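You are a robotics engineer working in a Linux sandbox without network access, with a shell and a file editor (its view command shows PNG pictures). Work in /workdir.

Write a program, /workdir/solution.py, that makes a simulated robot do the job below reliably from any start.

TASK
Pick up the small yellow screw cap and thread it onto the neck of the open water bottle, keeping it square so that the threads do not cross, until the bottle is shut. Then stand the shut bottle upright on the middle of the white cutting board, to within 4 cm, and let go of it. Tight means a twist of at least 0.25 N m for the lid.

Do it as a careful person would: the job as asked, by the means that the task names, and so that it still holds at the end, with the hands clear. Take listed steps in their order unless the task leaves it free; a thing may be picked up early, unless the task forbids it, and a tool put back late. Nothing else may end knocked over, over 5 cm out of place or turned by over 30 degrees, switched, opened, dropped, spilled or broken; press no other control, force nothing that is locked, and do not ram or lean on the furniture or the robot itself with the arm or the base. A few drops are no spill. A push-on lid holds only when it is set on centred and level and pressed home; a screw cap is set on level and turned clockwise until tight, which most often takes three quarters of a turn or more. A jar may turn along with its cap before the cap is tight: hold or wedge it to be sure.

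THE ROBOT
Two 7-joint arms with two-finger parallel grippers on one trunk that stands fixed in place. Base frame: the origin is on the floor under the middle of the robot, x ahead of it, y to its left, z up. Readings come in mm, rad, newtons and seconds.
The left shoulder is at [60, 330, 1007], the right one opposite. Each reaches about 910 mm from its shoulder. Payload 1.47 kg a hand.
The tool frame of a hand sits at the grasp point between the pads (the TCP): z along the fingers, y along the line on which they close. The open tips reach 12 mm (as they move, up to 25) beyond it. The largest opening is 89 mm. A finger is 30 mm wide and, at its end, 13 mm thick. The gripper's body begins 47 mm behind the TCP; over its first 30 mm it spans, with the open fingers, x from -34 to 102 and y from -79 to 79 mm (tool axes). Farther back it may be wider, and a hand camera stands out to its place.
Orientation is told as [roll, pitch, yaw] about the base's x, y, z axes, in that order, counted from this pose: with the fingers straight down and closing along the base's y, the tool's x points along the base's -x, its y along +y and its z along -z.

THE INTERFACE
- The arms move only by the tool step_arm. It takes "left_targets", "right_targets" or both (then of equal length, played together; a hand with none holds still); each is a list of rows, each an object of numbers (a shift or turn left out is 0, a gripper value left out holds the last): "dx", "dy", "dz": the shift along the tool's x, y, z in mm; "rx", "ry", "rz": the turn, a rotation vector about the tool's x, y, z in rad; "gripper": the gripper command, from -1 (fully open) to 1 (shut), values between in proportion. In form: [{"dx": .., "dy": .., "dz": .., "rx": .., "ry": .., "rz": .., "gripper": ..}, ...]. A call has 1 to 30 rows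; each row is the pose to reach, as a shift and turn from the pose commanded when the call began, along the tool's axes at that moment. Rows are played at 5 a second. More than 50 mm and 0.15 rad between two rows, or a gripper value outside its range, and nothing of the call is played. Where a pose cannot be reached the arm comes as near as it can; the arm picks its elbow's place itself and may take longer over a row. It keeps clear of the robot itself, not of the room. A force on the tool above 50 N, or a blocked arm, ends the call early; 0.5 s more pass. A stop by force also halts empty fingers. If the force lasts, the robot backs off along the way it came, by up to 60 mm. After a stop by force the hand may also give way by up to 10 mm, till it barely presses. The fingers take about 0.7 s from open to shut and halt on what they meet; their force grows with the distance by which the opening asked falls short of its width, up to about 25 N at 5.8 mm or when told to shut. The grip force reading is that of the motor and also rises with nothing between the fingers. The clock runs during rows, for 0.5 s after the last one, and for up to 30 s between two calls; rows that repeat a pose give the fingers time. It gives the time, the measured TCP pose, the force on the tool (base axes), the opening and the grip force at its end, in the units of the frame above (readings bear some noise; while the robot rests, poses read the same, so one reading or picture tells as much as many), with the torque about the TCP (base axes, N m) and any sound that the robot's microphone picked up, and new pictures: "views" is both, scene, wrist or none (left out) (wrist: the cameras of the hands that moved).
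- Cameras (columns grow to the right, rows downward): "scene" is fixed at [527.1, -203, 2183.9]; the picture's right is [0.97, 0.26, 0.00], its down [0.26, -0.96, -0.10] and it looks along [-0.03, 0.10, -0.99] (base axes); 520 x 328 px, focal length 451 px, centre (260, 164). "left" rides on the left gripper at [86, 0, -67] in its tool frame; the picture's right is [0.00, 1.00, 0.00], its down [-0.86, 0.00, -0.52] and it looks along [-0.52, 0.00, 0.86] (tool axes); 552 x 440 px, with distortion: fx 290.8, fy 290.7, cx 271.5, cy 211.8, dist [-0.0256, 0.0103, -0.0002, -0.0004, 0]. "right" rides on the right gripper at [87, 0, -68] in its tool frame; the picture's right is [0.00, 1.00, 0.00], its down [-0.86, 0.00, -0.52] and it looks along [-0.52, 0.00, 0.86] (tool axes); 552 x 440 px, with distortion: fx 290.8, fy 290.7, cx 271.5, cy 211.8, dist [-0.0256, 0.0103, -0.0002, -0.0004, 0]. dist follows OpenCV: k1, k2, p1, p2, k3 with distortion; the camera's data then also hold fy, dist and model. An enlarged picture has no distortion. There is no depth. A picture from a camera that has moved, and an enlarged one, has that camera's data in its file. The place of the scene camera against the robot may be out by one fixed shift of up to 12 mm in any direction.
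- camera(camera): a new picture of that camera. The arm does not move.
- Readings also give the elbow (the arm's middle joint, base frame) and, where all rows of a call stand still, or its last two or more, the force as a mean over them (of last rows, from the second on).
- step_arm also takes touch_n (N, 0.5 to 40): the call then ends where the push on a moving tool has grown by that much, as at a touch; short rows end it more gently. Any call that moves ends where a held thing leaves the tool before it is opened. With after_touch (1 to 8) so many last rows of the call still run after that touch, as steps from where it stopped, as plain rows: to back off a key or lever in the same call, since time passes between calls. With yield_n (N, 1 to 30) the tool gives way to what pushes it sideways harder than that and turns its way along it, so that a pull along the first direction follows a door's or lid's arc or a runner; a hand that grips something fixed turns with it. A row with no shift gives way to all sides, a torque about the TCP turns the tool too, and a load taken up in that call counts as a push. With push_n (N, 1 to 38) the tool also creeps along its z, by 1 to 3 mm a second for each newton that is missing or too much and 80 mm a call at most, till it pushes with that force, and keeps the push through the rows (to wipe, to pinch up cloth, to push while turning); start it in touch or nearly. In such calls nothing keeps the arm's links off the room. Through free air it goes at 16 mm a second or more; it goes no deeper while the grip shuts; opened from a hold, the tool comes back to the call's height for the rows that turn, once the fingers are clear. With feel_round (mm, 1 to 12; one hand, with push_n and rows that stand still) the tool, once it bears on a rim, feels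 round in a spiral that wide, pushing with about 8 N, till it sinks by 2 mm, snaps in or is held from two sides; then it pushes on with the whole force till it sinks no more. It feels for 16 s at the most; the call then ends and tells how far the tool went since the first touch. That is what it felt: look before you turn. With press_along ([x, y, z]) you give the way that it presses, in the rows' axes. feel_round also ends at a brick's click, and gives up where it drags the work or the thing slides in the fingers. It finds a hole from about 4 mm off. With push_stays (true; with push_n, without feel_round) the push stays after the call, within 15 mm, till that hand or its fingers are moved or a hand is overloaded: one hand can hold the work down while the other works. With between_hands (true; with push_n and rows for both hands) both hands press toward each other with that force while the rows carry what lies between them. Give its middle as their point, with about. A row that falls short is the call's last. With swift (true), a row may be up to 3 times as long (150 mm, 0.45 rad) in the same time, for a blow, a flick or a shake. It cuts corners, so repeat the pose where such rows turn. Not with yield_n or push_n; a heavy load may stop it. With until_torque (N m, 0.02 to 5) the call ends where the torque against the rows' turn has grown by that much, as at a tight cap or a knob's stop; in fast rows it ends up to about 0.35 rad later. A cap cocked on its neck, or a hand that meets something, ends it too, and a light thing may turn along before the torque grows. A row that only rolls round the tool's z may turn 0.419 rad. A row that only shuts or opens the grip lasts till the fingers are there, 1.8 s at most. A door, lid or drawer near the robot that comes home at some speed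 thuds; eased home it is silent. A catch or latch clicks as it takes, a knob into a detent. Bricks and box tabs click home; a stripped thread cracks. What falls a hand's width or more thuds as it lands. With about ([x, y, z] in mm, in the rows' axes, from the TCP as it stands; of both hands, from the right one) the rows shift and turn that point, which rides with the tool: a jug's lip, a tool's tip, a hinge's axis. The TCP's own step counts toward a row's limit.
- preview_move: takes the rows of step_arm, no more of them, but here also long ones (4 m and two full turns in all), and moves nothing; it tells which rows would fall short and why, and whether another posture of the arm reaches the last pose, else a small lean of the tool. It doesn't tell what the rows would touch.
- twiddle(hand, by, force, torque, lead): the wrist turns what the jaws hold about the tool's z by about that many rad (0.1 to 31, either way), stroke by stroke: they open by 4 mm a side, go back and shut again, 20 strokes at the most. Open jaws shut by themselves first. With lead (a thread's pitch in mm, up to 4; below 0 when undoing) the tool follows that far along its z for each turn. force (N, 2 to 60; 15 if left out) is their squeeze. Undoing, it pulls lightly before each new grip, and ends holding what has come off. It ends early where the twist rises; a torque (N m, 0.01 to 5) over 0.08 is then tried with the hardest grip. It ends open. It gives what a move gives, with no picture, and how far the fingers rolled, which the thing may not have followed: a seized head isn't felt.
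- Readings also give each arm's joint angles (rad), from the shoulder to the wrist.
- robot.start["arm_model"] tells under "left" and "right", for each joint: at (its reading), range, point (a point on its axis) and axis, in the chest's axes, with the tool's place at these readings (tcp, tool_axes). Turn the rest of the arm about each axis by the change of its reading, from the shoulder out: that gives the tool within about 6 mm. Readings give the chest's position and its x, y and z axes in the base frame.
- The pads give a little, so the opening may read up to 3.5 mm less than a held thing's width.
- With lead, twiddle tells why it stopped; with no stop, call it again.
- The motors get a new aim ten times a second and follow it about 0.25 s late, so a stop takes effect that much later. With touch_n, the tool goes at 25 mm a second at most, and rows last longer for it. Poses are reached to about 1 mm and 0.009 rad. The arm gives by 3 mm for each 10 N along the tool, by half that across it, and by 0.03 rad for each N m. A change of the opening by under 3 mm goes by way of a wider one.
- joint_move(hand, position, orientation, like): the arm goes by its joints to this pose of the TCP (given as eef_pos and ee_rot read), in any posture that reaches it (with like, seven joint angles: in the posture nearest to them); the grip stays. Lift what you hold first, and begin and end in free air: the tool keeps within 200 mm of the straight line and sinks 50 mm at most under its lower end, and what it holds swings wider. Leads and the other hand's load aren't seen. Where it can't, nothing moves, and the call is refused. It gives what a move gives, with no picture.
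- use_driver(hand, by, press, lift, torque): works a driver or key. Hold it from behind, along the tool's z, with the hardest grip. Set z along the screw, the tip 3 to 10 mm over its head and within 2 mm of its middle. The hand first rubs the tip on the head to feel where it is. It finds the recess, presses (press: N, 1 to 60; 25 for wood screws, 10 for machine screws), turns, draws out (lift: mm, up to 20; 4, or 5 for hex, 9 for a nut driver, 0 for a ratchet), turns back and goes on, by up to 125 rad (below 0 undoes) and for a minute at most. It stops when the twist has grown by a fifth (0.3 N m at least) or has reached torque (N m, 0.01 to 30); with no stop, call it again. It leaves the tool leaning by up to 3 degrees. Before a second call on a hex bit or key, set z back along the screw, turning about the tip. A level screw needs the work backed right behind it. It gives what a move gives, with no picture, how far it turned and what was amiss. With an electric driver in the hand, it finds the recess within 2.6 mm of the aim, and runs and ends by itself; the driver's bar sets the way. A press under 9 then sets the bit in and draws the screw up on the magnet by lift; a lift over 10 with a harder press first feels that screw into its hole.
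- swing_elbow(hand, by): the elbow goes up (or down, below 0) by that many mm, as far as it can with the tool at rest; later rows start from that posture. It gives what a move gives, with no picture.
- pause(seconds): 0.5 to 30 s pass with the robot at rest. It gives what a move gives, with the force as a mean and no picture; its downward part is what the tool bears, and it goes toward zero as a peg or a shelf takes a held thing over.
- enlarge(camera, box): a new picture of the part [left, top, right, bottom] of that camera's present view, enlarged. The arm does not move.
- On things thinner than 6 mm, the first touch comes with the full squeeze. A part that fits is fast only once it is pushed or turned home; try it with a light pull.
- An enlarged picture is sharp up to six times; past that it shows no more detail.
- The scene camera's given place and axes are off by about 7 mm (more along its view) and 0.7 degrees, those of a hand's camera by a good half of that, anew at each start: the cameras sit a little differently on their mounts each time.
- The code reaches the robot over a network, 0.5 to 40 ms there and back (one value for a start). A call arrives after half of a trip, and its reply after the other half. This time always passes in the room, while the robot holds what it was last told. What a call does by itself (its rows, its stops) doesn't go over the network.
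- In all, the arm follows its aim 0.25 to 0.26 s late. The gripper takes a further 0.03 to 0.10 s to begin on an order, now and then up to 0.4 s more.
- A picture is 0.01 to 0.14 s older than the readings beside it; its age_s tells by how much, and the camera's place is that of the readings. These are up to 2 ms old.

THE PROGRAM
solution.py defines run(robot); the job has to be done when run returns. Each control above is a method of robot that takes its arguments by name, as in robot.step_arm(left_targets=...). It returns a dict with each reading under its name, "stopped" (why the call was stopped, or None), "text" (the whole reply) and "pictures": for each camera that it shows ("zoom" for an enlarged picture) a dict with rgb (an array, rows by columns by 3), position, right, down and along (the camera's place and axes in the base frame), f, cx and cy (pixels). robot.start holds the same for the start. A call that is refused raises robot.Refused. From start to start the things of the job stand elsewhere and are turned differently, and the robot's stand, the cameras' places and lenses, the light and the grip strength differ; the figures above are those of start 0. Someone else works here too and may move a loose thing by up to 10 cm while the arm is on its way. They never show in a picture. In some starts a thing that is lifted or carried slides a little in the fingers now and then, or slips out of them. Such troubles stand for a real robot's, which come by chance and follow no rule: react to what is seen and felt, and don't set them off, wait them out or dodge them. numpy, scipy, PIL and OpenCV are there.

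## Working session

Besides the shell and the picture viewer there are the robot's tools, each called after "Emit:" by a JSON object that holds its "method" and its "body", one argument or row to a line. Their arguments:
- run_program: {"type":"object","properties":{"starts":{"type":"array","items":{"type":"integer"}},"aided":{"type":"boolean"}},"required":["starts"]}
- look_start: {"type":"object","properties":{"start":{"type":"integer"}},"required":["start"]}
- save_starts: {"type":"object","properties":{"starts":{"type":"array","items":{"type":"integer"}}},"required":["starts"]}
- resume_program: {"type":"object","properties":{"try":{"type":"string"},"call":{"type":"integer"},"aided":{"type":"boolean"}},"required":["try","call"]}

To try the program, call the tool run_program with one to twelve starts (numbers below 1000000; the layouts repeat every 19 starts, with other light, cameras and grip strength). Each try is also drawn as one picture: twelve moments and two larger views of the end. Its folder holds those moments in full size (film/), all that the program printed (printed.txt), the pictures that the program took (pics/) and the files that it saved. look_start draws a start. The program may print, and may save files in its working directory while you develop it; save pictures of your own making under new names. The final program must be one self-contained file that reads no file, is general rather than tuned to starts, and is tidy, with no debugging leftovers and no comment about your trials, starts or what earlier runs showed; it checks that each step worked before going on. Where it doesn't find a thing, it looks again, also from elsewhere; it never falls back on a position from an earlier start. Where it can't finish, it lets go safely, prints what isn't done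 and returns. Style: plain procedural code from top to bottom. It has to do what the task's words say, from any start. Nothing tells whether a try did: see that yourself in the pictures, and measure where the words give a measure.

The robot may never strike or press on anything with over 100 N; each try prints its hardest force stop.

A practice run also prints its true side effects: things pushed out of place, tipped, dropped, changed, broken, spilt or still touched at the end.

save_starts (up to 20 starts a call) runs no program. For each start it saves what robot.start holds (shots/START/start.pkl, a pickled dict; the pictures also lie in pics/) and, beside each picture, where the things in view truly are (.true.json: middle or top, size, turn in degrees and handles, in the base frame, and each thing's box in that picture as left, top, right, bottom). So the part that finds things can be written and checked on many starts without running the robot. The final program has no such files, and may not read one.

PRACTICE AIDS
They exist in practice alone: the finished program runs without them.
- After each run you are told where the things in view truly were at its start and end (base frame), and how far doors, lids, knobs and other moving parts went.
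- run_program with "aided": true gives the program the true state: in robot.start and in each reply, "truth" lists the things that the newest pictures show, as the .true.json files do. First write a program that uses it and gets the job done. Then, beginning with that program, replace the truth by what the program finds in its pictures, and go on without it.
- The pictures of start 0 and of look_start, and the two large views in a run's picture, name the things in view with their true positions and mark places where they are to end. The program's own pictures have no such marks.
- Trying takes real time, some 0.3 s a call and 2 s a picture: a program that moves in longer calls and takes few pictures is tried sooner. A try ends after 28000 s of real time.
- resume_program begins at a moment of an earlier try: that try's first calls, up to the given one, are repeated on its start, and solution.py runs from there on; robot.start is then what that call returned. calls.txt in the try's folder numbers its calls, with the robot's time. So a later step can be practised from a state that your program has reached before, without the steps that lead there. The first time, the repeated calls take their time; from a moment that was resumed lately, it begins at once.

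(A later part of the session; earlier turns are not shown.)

```bash
cd /workdir; cat dev/mk.sh; cat dev/tail.py; sed -n 1,520p dev/prog.py
```

```text
cd /workdir/dev; cat prog.py tail.py > ../solution.py; python -m pyflakes prog.py 2>/dev/null; python -c "import ast;ast.parse(open('../solution.py').read())"; wc -l prog.py


import pickle, warnings, functools, traceback, time as _t
np.set_printoptions(precision=2, suppress=True, linewidth=220)
LOG = []; _f = open('dbg.txt', 'w'); _print = print; _depth = [0]; TR = {}
def note(*a): _print('  ' * _depth[0], *a, file=_f, flush=True)
def print(*a): note(*a); _print(*a)
def _short(x):
    if isinstance(x, dict): return 'view'
    if isinstance(x, np.ndarray): return str(x).replace('\n', '') if x.size <= 9 else 'arr%s' % (x.shape,)
    if isinstance(x, (list, tuple)): return '(' + ', '.join(_short(y) for y in x[:4]) + (', ..%d' % len(x) if len(x) > 4 else '') + ')'
    if isinstance(x, float): return '%.2f' % x
    return str(x)[:40]
def _trace(name, enter=True):
    fn = globals()[name]
    def w(*a, **k):
        args = [x for x in a if not isinstance(x, Spy)]
        if enter: note('>', name, _short(args), 't%.0f' % now.get('t', 0)); _depth[0] += 1
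        try: r = fn(*a, **k)
        finally: _depth[0] -= enter
        if name != 'cap_patch' or not known['shut']: note('<', name, _short(r))
        if name == 'survey': note('  board', known['board'], 'bottle', _short(known['bottle guesses']), 'cap', _short(known['cap guesses']), 'obst', len(known['obstacles'])); LOG.append(('known', {k: v for k, v in known.items() if 'lens' not in k}))
        if name == 'calibrate': note('  mount', known['mount'][:3], np.degrees(known['mount'][3:]))
        return r
    globals()[name] = w
class Spy:
    def __init__(s, r): s.r = r; s.start = r.start; s.Refused = r.Refused; s.n = 0
    def __getattr__(s, name):
        def call(**k):
            r = getattr(s.r, name)(**k); s.n += 1
            if r.get('pictures'): LOG.append(('%s%d' % (name, s.n), dict(pictures=r['pictures'], truth=r.get('truth', []), mount=known['mount'].copy(), mouth=known.get('mouth'), by=[f.name for f in traceback.extract_stack()[-7:-1] if f.name != 'w'], readings={k: v for k, v in now.items() if k not in ('pictures', 'text', 'truth', 'arm_model')})))
            for t in r.get('truth', []):
                if t['name'] in ('lid', 'water bottle', 'board', 'part-peeled melon', 'tool rest'):
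                    c = np.array(t.get('centre', t.get('top')), float); old = TR.get(t['name'])
                    if old is None or np.linalg.norm(old - c) > 2.5: note('  [true]', t['name'], c, 'tilt', t.get('tilt')); TR[t['name']] = c
            snd = [l[:100] for l in r['text'].split('\n') if 'sound' in l or 'fingers rolled' in l]
            h = 'right' if 'right_targets' in k or k.get('hand') == 'right' else 'left'
            if r.get('stopped') or snd: note('  #%d' % s.n, name, h, r.get(h + '_eef_pos'), 'w', r.get(h + '_gripper_width'), 'F', r.get(h + '_ft_force'), (r['stopped'] or '')[:90], snd)
            return r
        return call
_play = play
def play(robot, hand, poses, width=None, **o):
    ok = _play(robot, hand, poses, width, **o)
    if not ok and not now['stopped']: note('  #%d SHORT' % robot.n, hand, poses[-1][0], pose(hand)[0], 'q', np.array(now[hand + '_joint angles']))
    return ok
_bb = bears_bottle
def bears_bottle():
    note('  bears', now['right_ft_force'], now['right_gripper_width']); return _bb()
_fo = fit_outline
def fit_outline(view, model, *a):
    r = _fo(view, model, *a); note('  fit', 'ring' if model is RING else 'cap', r[0], 'tilt%.1f' % np.degrees(np.arccos(min(1, r[1][2, 2]))), 'share %.2f' % r[2]); return r
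for _n in 'survey calibrate grasp_bottle carry_bottle make_room examine_cap take_bottle pick_cap put_cap fetch_cap seat_cap line_up tighten_cap leave_bottle'.split(): _trace(_n)
for _n in 'cap_patch cap_rise lower carrying_height'.split(): _trace(_n, False)
_run = run
def run(robot):
    try: _run(Spy(robot))
    except Exception: print(traceback.format_exc()[-700:])
    finally: note('end t', now['t']); pickle.dump(LOG, open('log.pkl', 'wb'))
"""Screws the yellow cap onto the water bottle and stands the bottle on the middle of the cutting board.

The right hand holds the bottle from the side. The left hand does the close looking and fetches, seats
and tightens the cap. Lengths are in mm, angles in rad, places in the base frame.
"""
import contextlib
import itertools
import re
import warnings

import cv2
import numpy as np
from scipy import ndimage
from scipy.optimize import least_squares
from scipy.spatial.transform import Rotation as Rot

UP = np.array([0.0, 0.0, 1.0])
FINGERS_DOWN = np.diag([-1.0, 1.0, -1.0])
SHOULDER = {'left': np.array([60.0, 330.0, 1007.0]), 'right': np.array([60.0, -330.0, 1007.0])}
WRIST_BACK, WRIST_REACH = 330.0, 730.0
POSTURE_DOWN = [0.6, 0.0, 0.0, 1.8, 0.0, 1.6, -2.5]       # joint angles with the fingers down, at yaw 0
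POSTURE_LEVEL = [0.3, 0.6, -0.4, 2.0, 1.8, 1.6, -2.7]     # and of the right arm with the fingers level
PARKING = np.array([400.0, 400.0, 1150.0])    # of the left hand, clear of the right arm
YAW_RANGE = (0.35, 5.1)                       # of the left hand with the fingers down

TABLE = 740.0
MAT_THICKNESS = 2.0
BOARD_SIZE = np.array([380.0, 260.0])
BOARD_THICKNESS = 11.0
WORKPLACE = (540.0, 40.0)                     # far from the table's edge and within reach of both hands
BOTTLE_HEIGHT = 213.0
BOTTLE_GRIP = 95.0                            # height of the grip over the bottle's foot
TRAVEL = TABLE + BOTTLE_HEIGHT + 52.0         # the left hand passes over the bottle at this height
CAP_RADIUS, CAP_HALF = 15.8, 6.4
CAP_DEPTH = 20.0                              # from the TCP to the middle of the held cap
NECK_YAWS = (2.6, 3.3, 1.9)                   # of the left hand as it sets the cap on
LEAN = np.radians(-25)                        # pitch of a grip from which the hand can tip the cap

# Shapes as (radius, height): the bottle and its yellow neck ring from the mouth, the cap from its middle.
BOTTLE_PROFILE = [(20, -50), (31, -80), (32, -110), (32, -140), (32, -170), (32, -200)]
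RING_BAND = (15.2, -14.0)
# Outlines as (shape, half the arc that is seen, number of points, 1 if yellow lies inside or else -1).
RING = [([(15.66, -16.0), (15.83, -13.1)], 1.8, 41, 1), ([(14.58, -12.2)], 1.3, 25, -1)]
CAP = [([(15.82, -6.42), (15.27, 4.3), (14.4, 6.05)], 3.09, 60, 1)]

now = {}      # the latest readings
aim = {}      # the commanded pose of each hand
known = {}    # what has been found so far


class Stuck(Exception):
    """The job cannot be finished."""


# ---------------------------------------------------------------- geometry

def turned(axis, angle):
    return Rot.from_euler(axis, angle).as_matrix()


def heading(yaw):
    return np.array([np.cos(yaw), np.sin(yaw), 0.0])


def at_height(place, z):
    return np.array([place[0], place[1], z], float)


def apart(a, b):
    """Level distance between places."""
    return np.linalg.norm(np.asarray(a)[..., :2] - np.asarray(b)[..., :2], axis=-1)


def grid(low, high, step, z):
    x, y = np.meshgrid(np.arange(low[0], high[0], step), np.arange(low[1], high[1], step), indexing='ij')
    return np.dstack([x, y, np.full(x.shape, z)])


def revolve(profile, count):
    return np.array([r * heading(2 * np.pi * i / count) + z * UP for r, z in profile for i in range(count)])


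def from_above(yaw, pitch=0.0):
    """Tool axes with the fingers down and the camera looking along yaw."""
    return turned('z', yaw) @ FINGERS_DOWN @ turned('y', pitch)


def lying(yaw):
    """Axes with x up and z level along yaw."""
    return np.column_stack([UP, np.cross(heading(yaw), UP), heading(yaw)])


def from_side(place, swing=0.0):
    """Tool axes in which the right hand reaches a place from the side, with its camera on top."""
    return lying(np.radians(np.interp(place[0], [550, 740, 850], [90, 65, 45])) + swing)


def in_reach(hand, place, turn):
    return np.linalg.norm(place - WRIST_BACK * turn[:, 2] - SHOULDER[hand]) <= WRIST_REACH


def hand_boxes(width):
    """Corners of boxes round fingers, knuckles and body, in the tool frame."""
    half, tip = width / 2, 25 - (width / 89) ** 2 * 12
    return np.array([
        [(-16, half, -10), (16, half + 13, tip)], [(-16, -half - 13, -10), (16, -half, tip)],
        [(-16, half - 5, -47), (16, half + 33, -10)], [(-16, -half - 33, -47), (16, 5 - half, -10)],
        [(-35, -52, -160), (35, 52, -47)], [(-12, -82, -85), (12, 82, -45)], [(-56, -25, -118), (-30, 25, -80)],
        [(35, -20, -120), (103, 20, -47)], [(-45, -45, -360), (45, 45, -160)]], float)


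def holding_boxes():
    """The boxes of the right hand and of the bottle in it."""
    bottle = [(-BOTTLE_GRIP, -30, -30), (BOTTLE_HEIGHT - BOTTLE_GRIP, 30, 30)]
    return np.concatenate([hand_boxes(64), [bottle]])


def holding_points(place, turn):
    boxes = [itertools.product(*(np.linspace(a, b, int((b - a) / 16) + 2) for a, b in zip(*box)))
             for box in holding_boxes()]
    return place + np.array(list(itertools.chain(*boxes))) @ turn.T


def clearance(boxes, place, turn, points):
    """Least distance between points and boxes that ride with a tool; below 0 by the number of points inside."""
    local = ((points - place) @ turn)[:, None]
    outside = np.maximum(np.maximum(boxes[:, 0] - local, local - boxes[:, 1]), 0)
    gaps = np.sqrt((outside ** 2).sum(-1))
    return np.min(gaps, initial=100) - 5 * np.sum(gaps == 0)


# ---------------------------------------------------------------- moving

def pose(hand):
    axes = Rot.from_euler('xyz', now[hand + '_ee_rot']).as_matrix() @ FINGERS_DOWN
    return np.array(now[hand + '_eef_pos'], float), axes


def play(robot, hand, poses, width=None, **options):
    """Plays poses as one call and tells whether the hand arrived at the last."""
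    start, axes = aim[hand]
    rows = []
    for place, turn in poses:
        numbers = np.r_[axes.T @ (place - start), Rot.from_matrix(axes.T @ turn).as_rotvec()]
        rows.append(dict(zip(('dx', 'dy', 'dz', 'rx', 'ry', 'rz'), map(float, numbers))))
        if width is not None:
            rows[-1]['gripper'] = float(np.clip(1 - 2 * width / 89, -1, 1))
    now.update(robot.step_arm(**{hand + '_targets': rows}, **options))
    (place, turn), (reached, axes) = poses[-1], pose(hand)
    slant = Rot.from_matrix(turn.T @ axes).as_rotvec()
    arrived = not now['stopped'] and np.linalg.norm(reached - place) < 8 and np.linalg.norm(slant) < 0.06
    trust = 0.3 if arrived else 1.0
    aim[hand] = place + trust * (reached - place), turn @ Rot.from_rotvec(trust * slant).as_matrix()
    return arrived


def move(robot, hand, place, turn=None, step=30.0, **options):
    """Goes in a straight line and tells whether the hand arrived."""
    start, axes = aim[hand]
    swing = Rot.from_matrix(axes.T @ (axes if turn is None else turn)).as_rotvec()
    count = int(max(np.linalg.norm(place - start) / step, np.linalg.norm(swing) / 0.12)) + 1
    shares = np.r_[np.arange(1, count + 1) / count, 1.0]
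    poses = [(start + s * (place - start), axes @ Rot.from_rotvec(s * swing).as_matrix()) for s in shares]
    parts = np.array_split(np.arange(len(poses)), len(poses) // 25 + 1)
    return all(play(robot, hand, [poses[i] for i in part], **options) for part in parts)


def set_fingers(robot, hand, width):
    play(robot, hand, [aim[hand]] * 4, width=width)


def holds_cap():
    return 26 < now['left_gripper_width'] < 36 and now['left_grip_force'] > 3


def holds_bottle():
    return 52 < now['right_gripper_width'] < 68 and now['right_grip_force'] > 3


def bears_bottle():
    return holds_bottle() and now['right_ft_force'][2] < -2.1


def left_yaw():
    """The left hand's yaw, unwrapped by the reading of its last joint."""
    across = aim['left'][1][:, 1]
    rough = now['left_joint angles'][6] + 2.7
    return rough + (np.arctan2(-across[0], across[1]) - rough + np.pi) % (2 * np.pi) - np.pi


def usable(yaw):
    """The nearest yaw that the left hand can take."""
    middle = np.mean(YAW_RANGE)
    return np.clip(middle + (yaw - middle + np.pi) % (2 * np.pi) - np.pi, *YAW_RANGE)


def repose(robot, hand, place, turn, joints):
    """Goes by the joints, high in free air, to a pose in the posture nearest to the given one."""
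    with warnings.catch_warnings(action='ignore'):
        orientation = Rot.from_matrix(turn @ FINGERS_DOWN).as_euler('xyz')
    now.update(robot.joint_move(hand=hand, position=place.tolist(), orientation=orientation.tolist(), like=joints))
    aim[hand] = pose(hand)


def within_reach(place):
    while not in_reach('left', place, FINGERS_DOWN):
        place = place + 0.01 * (at_height(SHOULDER['left'], place[2]) - place)
    return place


def hover(robot, place, yaw, **options):
    """Takes the left hand, fingers down and over the bottle's height, as near a place as it reaches."""
    if aim['left'][0][2] < TRAVEL - 3:
        move(robot, 'left', at_height(aim['left'][0], TRAVEL))
    if not -0.6 < now['left_joint angles'][0] < 1.9:          # the arm has wound itself up at the shoulder
        high = within_reach(at_height(aim['left'][0], 1120))
        move(robot, 'left', high)
        with contextlib.suppress(robot.Refused):
            repose(robot, 'left', high, from_above(np.pi), [*POSTURE_DOWN[:6], POSTURE_DOWN[6] + np.pi])
    start, first, place = aim['left'][0], left_yaw(), within_reach(place)
    legs = int(abs(yaw - first) / 2.5) + 1
    return all(move(robot, 'left', start + s * (place - start), from_above(first + s * (yaw - first)), **options)
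               for s in np.arange(1, legs + 1) / legs)


def park(robot):
    hover(robot, PARKING, left_yaw())


def lower(robot, hand, depth, force):
    """Goes down slowly and tells whether the hand or its load met something."""
    move(robot, hand, aim[hand][0] - depth * UP, step=1.5, touch_n=force)
    return bool(now['stopped'])


# ---------------------------------------------------------------- pictures

def view_of(picture, mount):
    """A picture's camera and colour measures. The tint tells the cap's yellow from wood and grey."""
    rgb = picture['rgb'].astype(np.float32)
    red, green, blue = np.moveaxis(rgb, -1, 0)
    return dict(bright=green, yellow=(red + green) / 2 - blue, chroma=(red + green - 2 * blue) / (rgb.sum(-1) + 30),
                tint=500 * (green - 0.55 * red - 0.44 * blue) / (red + 40),
                mount=mount, eye=np.array(picture['position'], float),
                axes=np.column_stack([picture['right'], picture['down'], picture['along']]),
                f=np.array([picture['f'], picture.get('fy', picture['f'])]),
                middle=np.array([picture['cx'], picture['cy']]), dist=picture.get('dist', (0, 0)))


def project(view, points):
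    """Pixels of points. The mount is the camera's small shift and turn from its given pose."""
    local = (points - view['eye']) @ view['axes'] - view['mount'][:3]
    local = local + np.cross(local, view['mount'][3:])
    flat = local[..., :2] / np.maximum(local[..., 2:], 1.0)
    r2 = np.minimum((flat ** 2).sum(-1, keepdims=True), 2.0)
    return view['middle'] + view['f'] * flat * (1 + view['dist'][0] * r2 + view['dist'][1] * r2 ** 2)


def along_ray(view, points, z):
    """Where the lines of sight through points come to a height."""
    ray = points - view['eye']
    return view['eye'] + ray * (z - view['eye'][2]) / ray[..., 2:]


def sample(image, pixels):
    return ndimage.map_coordinates(image, [pixels[..., 1], pixels[..., 0]], order=1, cval=np.nan)


def shown(view, name, points):
    """A measure of the picture where points appear in it; NaN where they are out of sight."""
    return sample(view[name], project(view, points))


def mean_of(values):
    """The mean over the first axis of what is not NaN; 0 where all is."""
    return np.nansum(values, 0) / np.maximum(np.isfinite(values).sum(0), 1)


def look(robot, hand):
    """A whole picture, sorted into mat, wood, white and other things, with the fingers blanked out."""
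    view = view_of(robot.camera(camera=hand)['pictures'][hand], known['mount'] * (hand == 'left'))
    place, axes = pose(hand)
    known[hand + ' lens'] = dict(view, eye=axes.T @ (view['eye'] - place), axes=axes.T @ view['axes'])
    blank = np.zeros_like(view['bright'])
    blank[-40:] = np.nan
    for low, high in hand_boxes(now[hand + '_gripper_width'])[:4]:
        corners = place + np.array(list(itertools.product(*zip(low - 3, high + 3)))) @ axes.T
        cv2.fillConvexPoly(blank, cv2.convexHull(project(view, corners).astype(np.int32)), np.nan)
    bright, chroma, tint = (cv2.GaussianBlur(view[name], (0, 0), 1.0) for name in ('bright', 'chroma', 'tint'))
    dark = 1.45 * np.median(np.r_[bright[(bright < 70) & (chroma < 0.35)], 40])
    view['mat'] = blank + ((bright < dark) & (chroma < 0.35))
    view['wood'] = blank + ((chroma >= 0.35) & (chroma < 0.62) & (tint < 33))
    view['white'] = blank + ((bright > 110) & (chroma < 0.3))
    view['other'] = 1 - view['mat'] - view['wood'] - view['white']
    view['tint'] = blank + np.minimum(tint, 70) * (chroma > 0.3)
    return view


def zoom(robot, point, radius):
    """An enlarged picture of what lies round a point, by the left camera; None if that is out of view."""
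    lens, (place, axes) = dict(known['left lens'], mount=known['mount']), pose('left')
    local = axes.T @ (point - place)
    middle = project(lens, local)
    half = max(radius * lens['f'][0] / np.linalg.norm(local - lens['eye']), 40)
    size = np.array(lens['bright'].shape[::-1])
    if np.any(middle < 15) or np.any(middle > size - 15):
        return None
    box = np.r_[np.maximum(middle - half, 0), np.minimum(middle + half, size)].astype(int).tolist()
    return view_of(robot.enlarge(camera='left', box=box)['pictures']['zoom'], known['mount'])


# ---------------------------------------------------------------- outlines

def find_edges(view, model, place, turn, reach):
    """Pairs points of a model's outline with the nearest sharp end of yellow: rows of point, normal, edge."""
    found = []
    image = cv2.GaussianBlur(view['yellow'], (0, 0), 1.0)
    scale = view['f'][0] / np.linalg.norm(place - view['eye'])
    steps = np.linspace(-reach, reach, 41) * scale
    top, foot = project(view, np.array([place, place - 10 * UP + 0.01 * (view['eye'] - place) * [1, 1, 0]]))
    for profile, half_arc, count, sign in model:
        points = revolve(profile, 180)
        pixels = project(view, place + points @ turn.T)
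        angles = np.arctan2(*(foot - top)[::-1]) + np.linspace(-half_arc, half_arc, count)
        normals = np.column_stack([np.cos(angles), np.sin(angles)])
        picks = (pixels @ normals.T).argmax(0)
        lines = pixels[picks, None] + steps[:, None] * normals[:, None]
        fall = np.nan_to_num(sign * (sample(image, lines - normals[:, None]) - sample(image, lines + normals[:, None])))
        peak = np.abs(np.arange(len(steps)) - fall.argmax(1)[:, None]) < 5
        weights = np.clip(fall - 0.7 * fall.max(1, keepdims=True), 0, None) * peak + 1e-9
        edge = (pixels[picks] * normals).sum(1) + (weights * steps).sum(1) / weights.sum(1)
        edge[fall.max(1) < 3] += 100 * scale
        found.append(np.column_stack([points[picks], normals / scale, edge / scale]))
    return np.vstack(found)


def misfit(view, edges, place, turn):
    return (project(view, place + edges[:, :3] @ turn.T) * edges[:, 3:5]).sum(1) - edges[:, 5]


def robust_fit(gaps, spread, scale, start=None):
    """The changes, expected within about spread, that close most of the gaps to within scale."""
    def cost(x):
        ratio = gaps(x * spread) / scale
        return np.r_[np.sign(ratio) * np.sqrt(np.log1p(ratio ** 2)), x]
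    return spread * least_squares(cost, np.zeros(len(spread)) if start is None else start / spread).x


def fit_outline(view, model, place, turn, spread):
    """Fits a shift and turn, in the model's axes. Gives place, axes, the share that fits and the edges."""
    def changed(x):
        return place + turn @ x[:3], turn @ Rot.from_rotvec(x[3:]).as_matrix()
    change = np.zeros(6)
    for reach in (2.2, 1.3, 0.7):
        edges = find_edges(view, model, *changed(change), reach)
        change = robust_fit(lambda x: misfit(view, edges, *changed(x)), np.array(spread) + 1e-6, reach / 4, change)
    return *changed(change), np.mean(np.abs(misfit(view, edges, *changed(change))) < 0.25), edges


def ring_score(view, mouths):
    """How much the near half of the neck ring shows for each place of the mouth."""
    toward = view['eye'] - mouths
    bearing = np.arctan2(toward[..., 1], toward[..., 0])
    slant = apart(view['eye'], mouths) / np.abs(toward[..., 2])
    blur = max(0.3, 0.4 * view['f'][0] / np.linalg.norm(toward, axis=-1).mean())
    chroma = cv2.GaussianBlur(view['chroma'], (0, 0), blur)
    ridges = []
    for angle in np.linspace(-1.5, 1.5, 15):
        out = np.stack([np.cos(bearing + angle), np.sin(bearing + angle), 0 * bearing], -1)
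        band = mouths + RING_BAND[0] * out + RING_BAND[1] * UP
        gap = out * (2.4 + 2.2 * slant * np.cos(angle))[..., None]
        inner, middle, outer = (sample(chroma, project(view, band + side * gap)) for side in (-1, 0, 1))
        ridges.append(np.clip(np.minimum(middle - outer, 2 * (middle - inner)), -0.1, 0.25))
    return np.nan_to_num(np.mean(ridges, 0))


def fit_neck(view, guess, span, height_spread=0.0):
    """The middle of the mouth and the ring's edges, if the ring shows within span of the guess."""
    if view is None:
        return None, None
    mouths = grid(guess - span, guess + span, 0.7, guess[2])
    start = mouths.reshape(-1, 3)[ring_score(view, mouths).argmax()]
    mouth, _, share, edges = fit_outline(view, RING, start, np.eye(3), (20, 20, height_spread, 0, 0, 0))
    return (mouth, edges) if share > 0.6 else (None, None)


def cap_patch(view, guess):
    """A yellow patch of the cap's size near the guess: its middle, at the guess's height, its lesser width
    and the yaw along which that lies. None if there is none."""
    if view is None:
        return None
    sight = Rot.align_vectors([view['eye'] - guess], [UP])[0].as_matrix()
    square = grid((-45, -45), (45, 45), 0.5, 0.0)
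    tint, chroma = (np.nan_to_num(shown(view, name, guess + square @ sight.T)) for name in ('tint', 'chroma'))
    colour = cv2.GaussianBlur(tint + 100 * np.maximum(chroma - 0.3, 0), (0, 0), 1.0)
    colour = ndimage.grey_closing(colour, 5)
    low, high = np.percentile(colour, [30, 98])
    for share in (0.4, 0.55, 0.7):
        labels, count = ndimage.label(ndimage.binary_fill_holes(colour > low + max(share * (high - low), 12)))
        for patch in (labels == label for label in range(1, count + 1)):
            points = square[patch]
            if len(points) > 1000 and np.median(chroma[patch]) > 0.25:
                variances, directions = np.linalg.eigh(np.cov(points[:, :2].T))
                narrow, wide = 4 * np.sqrt(variances)
                if 28 < wide < 39 and len(points) / 4 > 0.73 * narrow * wide:
                    middle, beside = (along_ray(view, guess + sight @ (points.mean(0) + [*offset, 0]), guess[2])
                                      for offset in ((0, 0), directions[:, 0]))
                    return middle, narrow, np.arctan2(beside[1] - middle[1], beside[0] - middle[0])
    return None


def closed_end(view, place, turn):
    """The direction of the cap's closed end, which is evenly bright where the hollow end is not."""
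    facing = turn[:, 2] * np.sign(turn[:, 2] @ (view['eye'] - place))
    face = place + CAP_HALF * facing + revolve([(r, 0) for r in range(4, 13)], 24) @ turn.T
    dark, light = np.nanpercentile(shown(view, 'bright', face), [10, 90])
    return facing if dark > 0.75 * light else -facing


def fit_held_cap(view):
    """The middle and axes of the cap in the left fingers, or None."""
    place, axes = pose('left')
    level = axes @ FINGERS_DOWN
    places = place + grid((-12, 8), (12, 27), 0.7, 0.0).reshape(-1, 3)[:, [0, 2, 1]] @ axes.T
    edges = find_edges(view, CAP, places.mean(0), level, 1.0)
    pixels = project(view, places[:, None] + edges[:, :3] @ level.T)
    step = 0.8 * edges[:, 3:5] / (edges[:, 3:5] ** 2).sum(1, keepdims=True)
    fall = np.nan_to_num(sample(view['yellow'], pixels - step) - sample(view['yellow'], pixels + step))
    start = places[np.clip(fall, -10, 40).mean(1).argmax()]
    middle, turn, share, _ = fit_outline(view, CAP, start, level, (10, 2, 10, 0, 0.1, 0))
    if turn[:, 2] @ level[:, 2] > np.cos(0.12):
        middle, turn, share, _ = fit_outline(view, CAP, middle, level, (10, 2, 10, 0, 0, 0))
    return (middle, turn) if share > 0.4 and 6 < (middle - place) @ axes[:, 2] < 29 else None


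# ---------------------------------------------------------------- the table and what stands on it

TABLE_STEP = 4.0
TABLE_GRID = grid((200, -620), (1000, 560), TABLE_STEP, TABLE)


def overlay(views, name, points):
    return mean_of([shown(view, name, points) for view in views])


def hull(mask):
    """The convex hull of the broad parts of a mask."""
    cells = np.argwhere(ndimage.binary_opening(mask, iterations=5))[:, ::-1].astype(np.int32)
    filled = np.zeros(mask.shape, np.uint8)
    return (cv2.fillConvexPoly(filled, cv2.convexHull(cells), 1) if len(cells) else filled) > 0


def beyond_board(offsets, yaw):
    """How far places, given from the board's middle, lie outside its edge."""
    return (np.abs(offsets @ turned('z', yaw))[..., :2] - BOARD_SIZE / 2).max(-1)


def on_board(points):
    if known['board'] is None:
        return np.zeros(points.shape[:-1], bool)
    return beyond_board(points - known['board'], known['board yaw']) < 0


def ground_height(points):
    cells = np.rint((points - TABLE_GRID[0, 0])[..., :2] / TABLE_STEP).astype(int)
    cells = np.clip(cells, 0, np.subtract(TABLE_GRID.shape[:2], 1))
    return known['ground'][cells[..., 0], cells[..., 1]]


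def spot_board(views):
    """Notes the board if its outline shows: white within, wood or mat without."""
    points = TABLE_GRID + BOARD_THICKNESS * UP
    white = overlay(views, 'white', points) - overlay(views, 'wood', points) - overlay(views, 'mat', points)
    offsets, best = grid((-260, -260), (261, 261), TABLE_STEP, 0.0), 0.8
    for yaw in np.radians(np.arange(0, 180, 2)):
        beyond = beyond_board(offsets, yaw)
        kernel = -np.sign(beyond) * (np.abs(beyond) < 25)
        score = cv2.filter2D(white, -1, kernel / (kernel > 0).sum(), borderType=cv2.BORDER_CONSTANT)
        if score.max() > best:
            best, known['board'], known['board yaw'] = score.max(), points.reshape(-1, 3)[score.argmax()], yaw
    return best > 0.8


def spot_obstacles(views, mat):
    """Points over the mat through which no picture shows the ground, and which reach down to it."""
    points = np.array([TABLE_GRID[::2, ::2] + rise * UP for rise in range(24, 130, 14)])
    seen = []
    for view in views:
        board_behind = on_board(along_ray(view, points, TABLE + BOARD_THICKNESS))
        seen.append(shown(view, 'other', points) + shown(view, 'white', points) * ~board_behind)
    solid = mat[::2, ::2] & (np.isfinite(seen).sum(0) >= 2) & (mean_of(seen) > 0.9)
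    return points[ndimage.binary_propagation(solid & (points[..., 2] < TABLE + 30), mask=solid)]


def bottle_points():
    """Points of the bottle and, as long as it holds the bottle, of the right hand."""
    if holds_bottle():
        return holding_points(*aim['right'])
    return known['mouth'] + revolve([(32, -depth) for depth in np.arange(0, BOTTLE_HEIGHT, 15)], 12)


def forget_bottle():
    """Drops the obstacle points that belong to the bottle, whose shape and place are known better."""
    gaps = apart(known['obstacles'][:, None], bottle_points()).min(1)
    known['obstacles'] = known['obstacles'][gaps > 55]


def bottle_score(view, mouths):
    """How much the bottle's grey body, with plain ground on both sides, shows for each place of the mouth."""
    across = np.cross(view['eye'] - mouths, UP)
    across /= np.linalg.norm(across, axis=-1, keepdims=True) + 1e-6
    body = view['other'] + 0.5 * view['white'] - 0.4
    score = 0
    for (radius, height), side in itertools.product(BOTTLE_PROFILE, (-1, 1)):
        for image, beyond, weight in ((body, -8, 0.5), (body, -20, 0.5), (view['other'], 8, -1)):
            pixels = project(view, mouths + height * UP + side * (radius + beyond) * across)
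            score = score + weight * np.nan_to_num(sample(image, pixels))
    return score / (2 * len(BOTTLE_PROFILE)) + 2 * ring_score(view, mouths)
```

```bash
cd /workdir; sed -n 520,1000p dev/prog.py
```

```text
def cap_score(view, places):
    """How much a small yellow patch, and no stripe or edge of a large one, shows at each place."""
    inner, outer = (np.array([shown(view, 'tint', places + offset) for offset in revolve([(radius, 0)], count)])
                    for radius, count in ((5, 4), (29, 16)))
    outer = np.nan_to_num(outer, nan=25)
    return inner.mean(0) - np.maximum(np.sort(outer, 0)[-5], np.minimum(outer[:8], outer[8:]).max(0))


def peaks(places, score, least):
    """The few best places that lie well apart."""
    found = []
    while len(found) < 4 and np.max(score, initial=least) > least:
        found.append(places[score.argmax()])
        score = np.where(apart(places, found[-1]) < 40, least, score)
    return found


def spot_bottle(views, mouths):
    """The likeliest places of the bottle's mouth. Once it is shut, only those at which its cap shows."""
    score = sum(bottle_score(view, mouths) for view in views)
    if not known['shut']:
        return peaks(mouths, score, 0.4)
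    score += sum(np.nan_to_num(cap_score(view, mouths)) for view in views) / 30
    patches = [cap_patch(view, mouth - 4 * UP) for mouth in [known['mouth'], *peaks(mouths, score, 0.4)]
               for view in views]
    return [middle + 4 * UP for middle, narrow, _ in filter(None, patches) if narrow > 27]


def spot_cap(views, middles):
    """The likeliest places of the loose cap."""
    scores = [cap_score(view, middles) for view in views]
    return peaks(middles, mean_of(scores) + np.nan_to_num(scores).max(0), 30)


def survey(robot, attempt):
    """Looks over the table, from other places at each attempt. Notes the board, the free ground, what stands
    in the way and where bottle and cap may be. Tells whether the board showed."""
    shift = np.array([(0, 0, 0), (70, 80, -40), (-30, -70, -20)][attempt % 3])
    views = []
    if not holds_bottle():
        park(robot)
        repose(robot, 'right', [380, -190, 1180] + shift * [1, -1, 1], FINGERS_DOWN, POSTURE_DOWN)
        views.append(look(robot, 'right'))
        repose(robot, 'right', np.array([480, -400, 1130]), lying(np.pi / 2), POSTURE_LEVEL)
    for place, yaw in (((400, 190, 1180), 0.3), ((420, -20, 1170), 0.3), ((630, 170, 1090), 3.3)):
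        hover(robot, place + shift, yaw, width=None if holds_cap() else 89)
        views.append(look(robot, 'left'))
    board_seen = spot_board(views)
    labels, _ = ndimage.label(overlay(views, 'mat', TABLE_GRID) > 0.6)
    mat = labels == 1 + np.bincount(labels.ravel(), minlength=2)[1:].argmax()
    wood, board = overlay(views, 'wood', TABLE_GRID) > 0.4, on_board(TABLE_GRID)
    known['ground'] = TABLE + np.where(board, BOARD_THICKNESS, MAT_THICKNESS * hull(mat))
    known['room'] = TABLE_STEP * sum(ndimage.distance_transform_edt(ndimage.binary_closing(bare, iterations=2))
                                     for bare in (mat, wood & (known['ground'] == TABLE)))
    known['obstacles'] = spot_obstacles(views, ndimage.binary_dilation(hull(mat), iterations=8))
    if known['mouth'] is not None:
        forget_bottle()
    feet = np.dstack([TABLE_GRID[..., :2], known['ground']])
    feet = feet[ndimage.binary_erosion(hull(mat | wood), iterations=3) | board]
    known['bottle guesses'] = spot_bottle(views, feet + BOTTLE_HEIGHT * UP)
    known['cap guesses'] = spot_cap(views, feet + 12 * UP)
    return board_seen


def free_spots(room, near):
    """The places with that much bare, even ground all round where both hands can work, the nearest first."""
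    spots = np.dstack([TABLE_GRID[..., :2], known['ground']])[::5, ::5][known['room'][::5, ::5] > room]
    spots = spots[(apart(spots, SHOULDER['left']) < 650) & (spots[:, 0] > 380)]
    return spots[np.argsort(apart(spots, near))]


# ---------------------------------------------------------------- the bottle

def calibrate(robot, guess):
    """Looks at the neck from four sides. Fits the left camera's mount and gives the mouth's middle, or None."""
    sights, mouth = [], guess
    for rise, yaw in ((95, 3.5), (0, 4.6), (0, 0.4), (0, NECK_YAWS[0])):
        hover(robot, at_height(mouth, TRAVEL + rise), yaw)
        view = zoom(robot, mouth - 12 * UP, 40 if not sights else 32)
        seen, edges = fit_neck(view, at_height(mouth, guess[2]), 20, height_spread=8)
        if seen is not None:
            sights.append((view, edges))
            mouth = at_height(seen, guess[2])
        elif not sights and rise == 0:
            return None
    if len(sights) < 2:
        return None

    def gaps(x):
        return np.concatenate([misfit(dict(view, mount=x[:6]), edges, mouth + x[6:], np.eye(3))
                               for view, edges in sights])
    change = np.zeros(9)
    for scale in (3.0, 0.7, 0.15):
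        change = robust_fit(gaps, np.array([3, 3, 6, 0.005, 0.005, 0.005, 50, 50, 0.3]), scale, change)
    if np.mean(np.abs(gaps(change)) < 0.3) < 0.6:
        return None
    known['mount'] = change[:6]
    return mouth + change[6:]


def grasp_bottle(robot):
    """Grips the bottle from the right. While it is open, the left camera sees to it that it has not moved."""
    mouth, watched = known['mouth'], not known['shut']
    forget_bottle()
    if watched:
        hover(robot, at_height(mouth, TRAVEL), NECK_YAWS[0])
    grip = mouth + (BOTTLE_GRIP - BOTTLE_HEIGHT) * UP
    turn = max((from_side(grip, swing) for swing in (0, -0.25, 0.25, -0.5)), key=lambda axes: min(
        15, *(clearance(hand_boxes(89), grip - gap * axes[:, 2], axes, known['obstacles']) for gap in (0, 80, 160))))
    along = turn[:, 2]
    going = move(robot, 'right', at_height(grip - 170 * along, 1060), turn, width=89)
    going = going and move(robot, 'right', grip - 170 * along + 110 * UP)
    for gap in (170, 100, 55, 0):
        if going and watched:
            seen = fit_neck(zoom(robot, mouth - 12 * UP, 32), mouth, 12)[0]
            going = seen is not None and apart(seen, mouth) < 4
        going = going and move(robot, 'right', grip - gap * along, touch_n=6)
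    if going:
        set_fingers(robot, 'right', 0)
    if not holds_bottle():
        leave_bottle(robot)
    return holds_bottle()


def leave_bottle(robot):
    """Opens the right hand, draws it back and raises it."""
    park(robot)
    set_fingers(robot, 'right', 89)
    place, turn = aim['right']
    if place[2] < 1000:
        move(robot, 'right', place - 100 * turn[:, 2], step=15)
        move(robot, 'right', at_height(aim['right'][0], 1150))


def take_bottle(robot):
    """Grips the open bottle where it was last seen, and looks for it anew if it is not there."""
    for attempt in range(5):
        if known['mouth'] is not None and grasp_bottle(robot):
            return
        survey(robot, attempt)
        mouths = (calibrate(robot, guess) for guess in known['bottle guesses'])
        known['mouth'] = next((mouth for mouth in mouths if mouth is not None), None)
    raise Stuck('the bottle could not be found and gripped')


def carrying_height(goal, points):
    """The least lift with which the held bottle passes over the points on its way to the goal."""
    start, first = aim['right']
    swing = Rot.from_matrix(first.T @ from_side(goal)).as_rotvec()
    way = [(start + s * (at_height(goal, start[2]) - start), first @ Rot.from_rotvec(s * swing).as_matrix())
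           for s in np.linspace(0.1, 1, 16)]
    rise = max(0.0, ground_height(goal) - ground_height(start))
    return next((lift for lift in (25 + rise, 60, 95) if all(
        clearance(holding_boxes(), place + lift * UP, turn, points) > 12 for place, turn in way)), 135)


def carry_bottle(robot, goal, points):
    """Carries the bottle to the goal and stands it there. Tells whether it is still held.
    Wherever it is felt to have slid down in the fingers, it is stood down and gripped anew."""
    park(robot)
    for _ in range(6):
        start, lift = aim['right'][0], carrying_height(goal, points)
        if move(robot, 'right', start + lift * UP, step=8) and bears_bottle():
            move(robot, 'right', at_height(goal, start[2] + lift), from_side(goal), touch_n=3)
        place = aim['right'][0]
        there = apart(place, goal) < 8
        if holds_bottle() and (there or np.ptp(ground_height(place + revolve([(42, 0)], 12))) < 5):
            if bears_bottle():
                lower(robot, 'right', lift + 20, 2.5)
            set_fingers(robot, 'right', 76)       # lets it settle upright
            move(robot, 'right', at_height(place, ground_height(place) + BOTTLE_GRIP), step=8, touch_n=6)
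            set_fingers(robot, 'right', 0)
        if there or not holds_bottle():
            break
    known['mouth'] = at_height(place, ground_height(place) + BOTTLE_HEIGHT)
    return holds_bottle()


def barred(place, grip):
    """Whether the right arm, with the bottle at the grip, bars the left hand from a place."""
    wrist = grip - WRIST_BACK * from_side(grip)[:, 2]
    return apart(place, wrist) < 230 or place[1] < wrist[1]


def make_room(robot, cap, fits):
    """Moves the bottle to the free spot nearest the workplace at which fits(points of hand and bottle) holds."""
    points = np.vstack([known['obstacles'], cap + revolve([(16, 16)], 8)])
    for spot in free_spots(42, WORKPLACE)[:120]:
        grip = spot + BOTTLE_GRIP * UP
        clear = not barred(cap, grip) and clearance(holding_boxes(), grip, from_side(grip), points) > 15
        if clear and fits(holding_points(grip, from_side(grip))):
            if not holds_bottle():
                take_bottle(robot)
            if not carry_bottle(robot, spot, points):
                leave_bottle(robot)
                take_bottle(robot)
            known['moved'] = True
            return


# ---------------------------------------------------------------- the cap

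def best_grip(middle, end, others):
    """The best way to grip the cap clear of the other points: merit, yaw, pitch and the cap's place in the hand.
    A cap that is right way up is best taken level. Otherwise the hand leans, with the closed end toward
    the camera, so that it can tip the cap by a quarter turn."""
    if abs(end[2]) > 0.7:
        leans = [(0.0, (0, 0, CAP_DEPTH)), (LEAN, (3, 0, 25)), (-LEAN, (-3, 0, 25))]
        leans = leans if end[2] > 0 else [leans[1], leans[0], leans[2]]
        options = [(rank, yaw, *lean) for rank, lean in enumerate(leans) for yaw in np.arange(*YAW_RANGE, 0.2)]
    else:
        yaw = np.arctan2(-end[1], -end[0])
        leans = [(LEAN, (-11, 0, 21.3)), (0.0, (0, 0, 14)), (-LEAN, (11, 0, 21.3))]
        options = [(rank + 3 * flip, (yaw + np.pi * flip) % (2 * np.pi), *lean)
                   for rank, lean in enumerate(leans) for flip in (0, 1)]
    missed = [(yaw, pitch) for place, yaw, pitch in known['missed grips'] if apart(place, middle) < 10]
    distance = apart(known['obstacles'], middle)
    loose = known['obstacles'][(distance > 40) & (distance < 260)]
    best = (-np.inf,)
    for rank, yaw, pitch, held in options:
        turn = from_above(yaw, pitch)
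        place = middle - turn @ held
        if YAW_RANGE[0] - 0.3 < yaw < YAW_RANGE[1] + 0.2 and in_reach('left', at_height(place, TRAVEL), turn):
            sure, likely = (min(clearance(hand_boxes(50), place + rise * UP, turn, points) for rise in (0, 50, 100))
                            for points in (others, loose))
            merit = min(sure, likely, 35) + (100 * (6 - rank) if likely > 8 else -rank)
            merit -= 250 * sum(abs(yaw - tried) < 0.7 and pitch == lean for tried, lean in missed)
            if sure > 12 and merit > best[0]:
                best = merit, yaw, pitch, held
    return best


def examine_cap(robot, guess):
    """Looks closely at a place, from its most open side first. Gives the middle of the cap there and the
    direction of its closed end, or None."""
    points = np.vstack([known['obstacles'], bottle_points()])
    toward = (points - guess).T @ np.exp(-apart(points, guess) / 25)
    for swing, back in ((0, 0), (0.5, 60), (-1.5, 30)):
        yaw = usable(np.arctan2(toward[1], toward[0]) + swing)
        hover(robot, at_height(guess, TRAVEL) - back * heading(yaw), yaw, width=89)
        view = zoom(robot, guess, 45)
        patch = cap_patch(view, guess)
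        if patch is not None:
            break
    else:
        return None
    middle, narrow, yaw = patch
    turn, rise = (np.eye(3), CAP_HALF) if narrow > 28 else (lying(yaw), CAP_RADIUS)
    middle = along_ray(view, middle, ground_height(middle) + rise)
    if narrow <= 28:                              # it lies on its side: look at one of its ends
        sides = [(middle - 130 * heading(angle), angle) for angle in (yaw, yaw + np.pi)]
        place, angle = max(sides, key=lambda side: min(apart(side[0], known['mouth']), 130)
                           - apart(side[0], SHOULDER['left']) / 4)
        hover(robot, at_height(place, TRAVEL), usable(angle))
        view = zoom(robot, middle, 45) or view
    return middle, closed_end(view, middle, turn)


def find_cap(robot, guesses):
    """Looks for the cap at the places, then all over the table, and at last with the right arm out of the way.
    Gives its middle and the direction of its closed end."""
    for attempt in range(5):
        for guess in guesses:
            possible = apart(guess, SHOULDER['left']) < 790 and apart(guess, known['mouth']) > 34
            if possible and not (holds_bottle() and barred(guess, aim['right'][0])):
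                cap = examine_cap(robot, guess)
                if cap is not None:
                    return cap
        if attempt:
            leave_bottle(robot)
        survey(robot, attempt)
        guesses = known['cap guesses']
    raise Stuck('the cap could not be found within reach')


def pick_cap(robot, middle, yaw, pitch, held):
    """Grips the cap, after a last look just above it, and lifts it. Tells whether it is held."""
    turn = from_above(yaw, pitch)
    place = middle - turn @ held
    hover(robot, at_height(place, TRAVEL), yaw, width=50)
    if move(robot, 'left', at_height(place, TRAVEL), turn) and move(robot, 'left', place + 35 * UP, touch_n=6):
        patch = cap_patch(zoom(robot, middle, 45), middle)
        if patch is None or apart(patch[0], middle) < 6:
            move(robot, 'left', place, step=4, touch_n=4)
            if aim['left'][0][2] < place[2] + 3:
                set_fingers(robot, 'left', 0)
    if not holds_cap():
        set_fingers(robot, 'left', 50)
        known['missed grips'].append((middle, yaw, pitch))
    move(robot, 'left', at_height(aim['left'][0], TRAVEL))
    return holds_cap()


def put_cap(robot, pitch, held):
    """Sets the held cap down on a free spot of the mat, with the hand at that pitch. Gives the spot."""
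    points = np.vstack([known['obstacles'], bottle_points()])
    spots, options = free_spots(45, (520, 280)), []
    for spot, yaw in itertools.product(spots[spots[:, 2] > TABLE], (1.9, 2.4, 1.4)):
        turn = from_above(yaw, pitch)
        place = spot + CAP_RADIUS * UP - turn @ held
        way = ((0, pitch), (80, pitch), (160, pitch), (200, pitch / 2), (0, LEAN), (0, 0.0))
        room = min(clearance(hand_boxes(50), place + rise * UP, from_above(yaw, lean), points) for rise, lean in way)
        if in_reach('left', place, turn):
            options.append((room, spot, yaw, place, turn))
            if room > 45:
                break
    if not options:
        raise Stuck('there is no free spot on which to set the cap down')
    _, spot, yaw, place, turn = max(options, key=lambda option: option[0])
    if hover(robot, at_height(place, TRAVEL), yaw) and move(robot, 'left', place + 160 * UP, turn):
        if move(robot, 'left', place + 12 * UP, touch_n=6):
            lower(robot, 'left', 32, 2)
    if aim['left'][0][2] < place[2] + 10 or not holds_cap():
        set_fingers(robot, 'left', 46)
    move(robot, 'left', at_height(aim['left'][0], place[2] + 160), step=15)
    move(robot, 'left', at_height(aim['left'][0], TRAVEL), from_above(yaw))
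    return spot + 12 * UP


def fetch_cap(robot, guesses):
    """Takes the cap, turning it right way up first if need be."""
    for _ in range(16):
        middle, end = find_cap(robot, guesses)
        guesses = [middle]
        wanted = best_grip(middle, end, np.empty((0, 3)))[0] - 50
        awkward = not known['moved'] and apart(known['mouth'], WORKPLACE) > 130
        if awkward or best_grip(middle, end, bottle_points())[0] < wanted:
            make_room(robot, middle, lambda others: best_grip(middle, end, others)[0] > wanted + 35)
        _, *grip = best_grip(middle, end, bottle_points())
        if not grip:
            break
        if pick_cap(robot, middle, *grip):
            yaw, pitch, held = grip
            if end[2] > 0.7 and pitch == 0:
                return
            tipping = pitch == LEAN and (end[2] < -0.7 or end @ heading(yaw) < -0.7)
            guesses = [put_cap(robot, pitch + tipping * np.pi / 2, held)]
    raise Stuck('the cap could not be picked up')


def line_up(robot, gap):
    """Brings the held cap level over the mouth, its middle that far above it, by one picture of both.
    Gives the TCP's height over the cap's middle, or None if they don't show."""
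    view = zoom(robot, known['mouth'] + gap * UP, 38) if holds_cap() else None
    mouth = fit_neck(view, known['mouth'], 12)[0]
    held = None if mouth is None else fit_held_cap(view)
    if held is None:
        return None
    known['mouth'], (middle, turn), (place, axes) = mouth, held, pose('left')
    level = from_above(left_yaw()) @ aim['left'][1].T
    if turn[:, 2] @ -axes[:, 2] < 0.999:
        level = Rot.align_vectors([UP], [turn[:, 2]])[0].as_matrix()
    offset = level @ (place - middle)
    move(robot, 'left', mouth + gap * UP + offset, level @ aim['left'][1], step=5)
    return offset[2]


def seat_cap(robot, yaw):
    """Lines the held cap up until two looks agree, sets it on the neck and lets go if it went down over it."""
    hover(robot, at_height(known['mouth'], TRAVEL), yaw)
    for gap in (20, 11, 11, 11, 11):
        before, depth = aim['left'][0], line_up(robot, gap)
        if depth is None or np.linalg.norm(aim['left'][0] - before) < 2:
            break
    else:
        return
    if depth is None or not lower(robot, 'left', 18, 3):
        return
    seated = known['mouth'][2] + depth + 3
    if holds_cap() and pose('left')[0][2] > seated:
        play(robot, 'left', [aim['left']] * 3, push_n=8, feel_round=3)
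        aim['left'] = pose('left')
    if pose('left')[0][2] < seated:
        set_fingers(robot, 'left', 46)


def cap_rise(robot):
    """How far the middle of the cap on the neck is over the mouth; None if no cap is there."""
    mouth = known['mouth']
    hover(robot, at_height(mouth, TRAVEL), NECK_YAWS[0], width=50)
    view = zoom(robot, mouth, 32)
    if view is None:
        return None
    fits = [fit_outline(view, CAP, mouth + rise * UP, np.eye(3), (0.5, 0.5, 5, 0, 0, 0)) for rise in (-3, 0, 3, 6)]
    share, rise = max((share * (middle[2] > mouth[2] - 6), middle[2] - mouth[2]) for middle, _, share, _ in fits)
    return rise if share > 0.4 else None


def twist(robot, **options):
    """Turns the cap stroke by stroke and gives the angle through which the fingers rolled."""
    now.update(robot.twiddle(hand='left', force=20, **options))
    aim['left'] = pose('left')
    return abs(float(re.search(r'fingers rolled: (\S+)', now['text']).group(1)))


def tighten_cap(robot, rise):
    """Turns the cap on the neck until it is tight. Takes it off again unless it ran home on its thread."""
    move(robot, 'left', known['mouth'] + CAP_DEPTH * UP, step=5, touch_n=6)
    rolled = twist(robot, by=12, torque=0.45, lead=3)
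    tight = 'twist' in (now['stopped'] or '')
    shut = cap_rise(robot)
    if tight and rolled > 2.5 and (shut is None or shut < rise - 1):
        return True
    move(robot, 'left', known['mouth'] + CAP_DEPTH * UP, step=5, touch_n=6)
    twist(robot, by=-rolled - 1, lead=-3)
    return False


def shut_bottle(robot):
    """Fetches the cap, sets it on and tightens it, going back a step wherever one has failed."""
    fetch_cap(robot, known['cap guesses'])
    for _ in range(8):
        if not holds_bottle():
            take_bottle(robot)
        for yaw in NECK_YAWS:
            if holds_cap():
                seat_cap(robot, yaw)
        if holds_cap():                           # it would not go on: take both things afresh
            spot = put_cap(robot, 0.0, (0, 0, CAP_DEPTH))
            leave_bottle(robot)
            known['mouth'] = None
            take_bottle(robot)
            fetch_cap(robot, [spot])
            continue
        rise = cap_rise(robot)
        if rise is not None and rise < 3 and tighten_cap(robot, rise):
            known['shut'] = True
            return
        if not holds_cap():                       # it lies loose on the neck, or else on the table
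            move(robot, 'left', known['mouth'] + (CAP_DEPTH + 6) * UP, step=5, touch_n=6, width=50)
            set_fingers(robot, 'left', 0)
        if not holds_cap():
            fetch_cap(robot, [])
    raise Stuck('the cap could not be screwed on')


def stand_on_board(robot):
    """Stands the bottle on the middle of the board, looks at the result and corrects it if need be."""
    for attempt in range(4):
        if known['board'] is not None and holds_bottle():
            carry_bottle(robot, known['board'], known['obstacles'])
        leave_bottle(robot)
        if survey(robot, attempt) and known['bottle guesses']:
            seen = known['bottle guesses'][0]
            if apart(seen, known['mouth']) > 18:
                known['mouth'] = seen
            if apart(known['mouth'], known['board']) < 20:
                return
            grasp_bottle(robot)
    raise Stuck('the bottle could not be stood on the middle of the board')


def let_go(robot):
    """Sets down what the hands hold and takes them clear."""
    with contextlib.suppress(Stuck, robot.Refused):
        if holds_cap():
            put_cap(robot, 0.0, (0, 0, CAP_DEPTH))
    set_fingers(robot, 'left', 89)
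    if holds_bottle() and aim['right'][0][2] > ground_height(aim['right'][0]) + BOTTLE_GRIP + 3:
        lower(robot, 'right', 160, 2.5)
    leave_bottle(robot)


def run(robot):
    now.update(robot.start)
    aim.update(left=pose('left'), right=pose('right'))
    known.update({'mount': np.zeros(6), 'board': None, 'mouth': None, 'moved': False, 'shut': False, 'missed grips': []})
    try:
        take_bottle(robot)
        shut_bottle(robot)
        stand_on_board(robot)
    except (Stuck, robot.Refused) as trouble:
        let_go(robot)
        print('Not done:', 'standing the bottle on the board' if known['shut'] else
              'shutting the bottle and standing it on the board', f'({trouble}).')
    else:
        print('The bottle is shut and stands on the middle of the board.')
```

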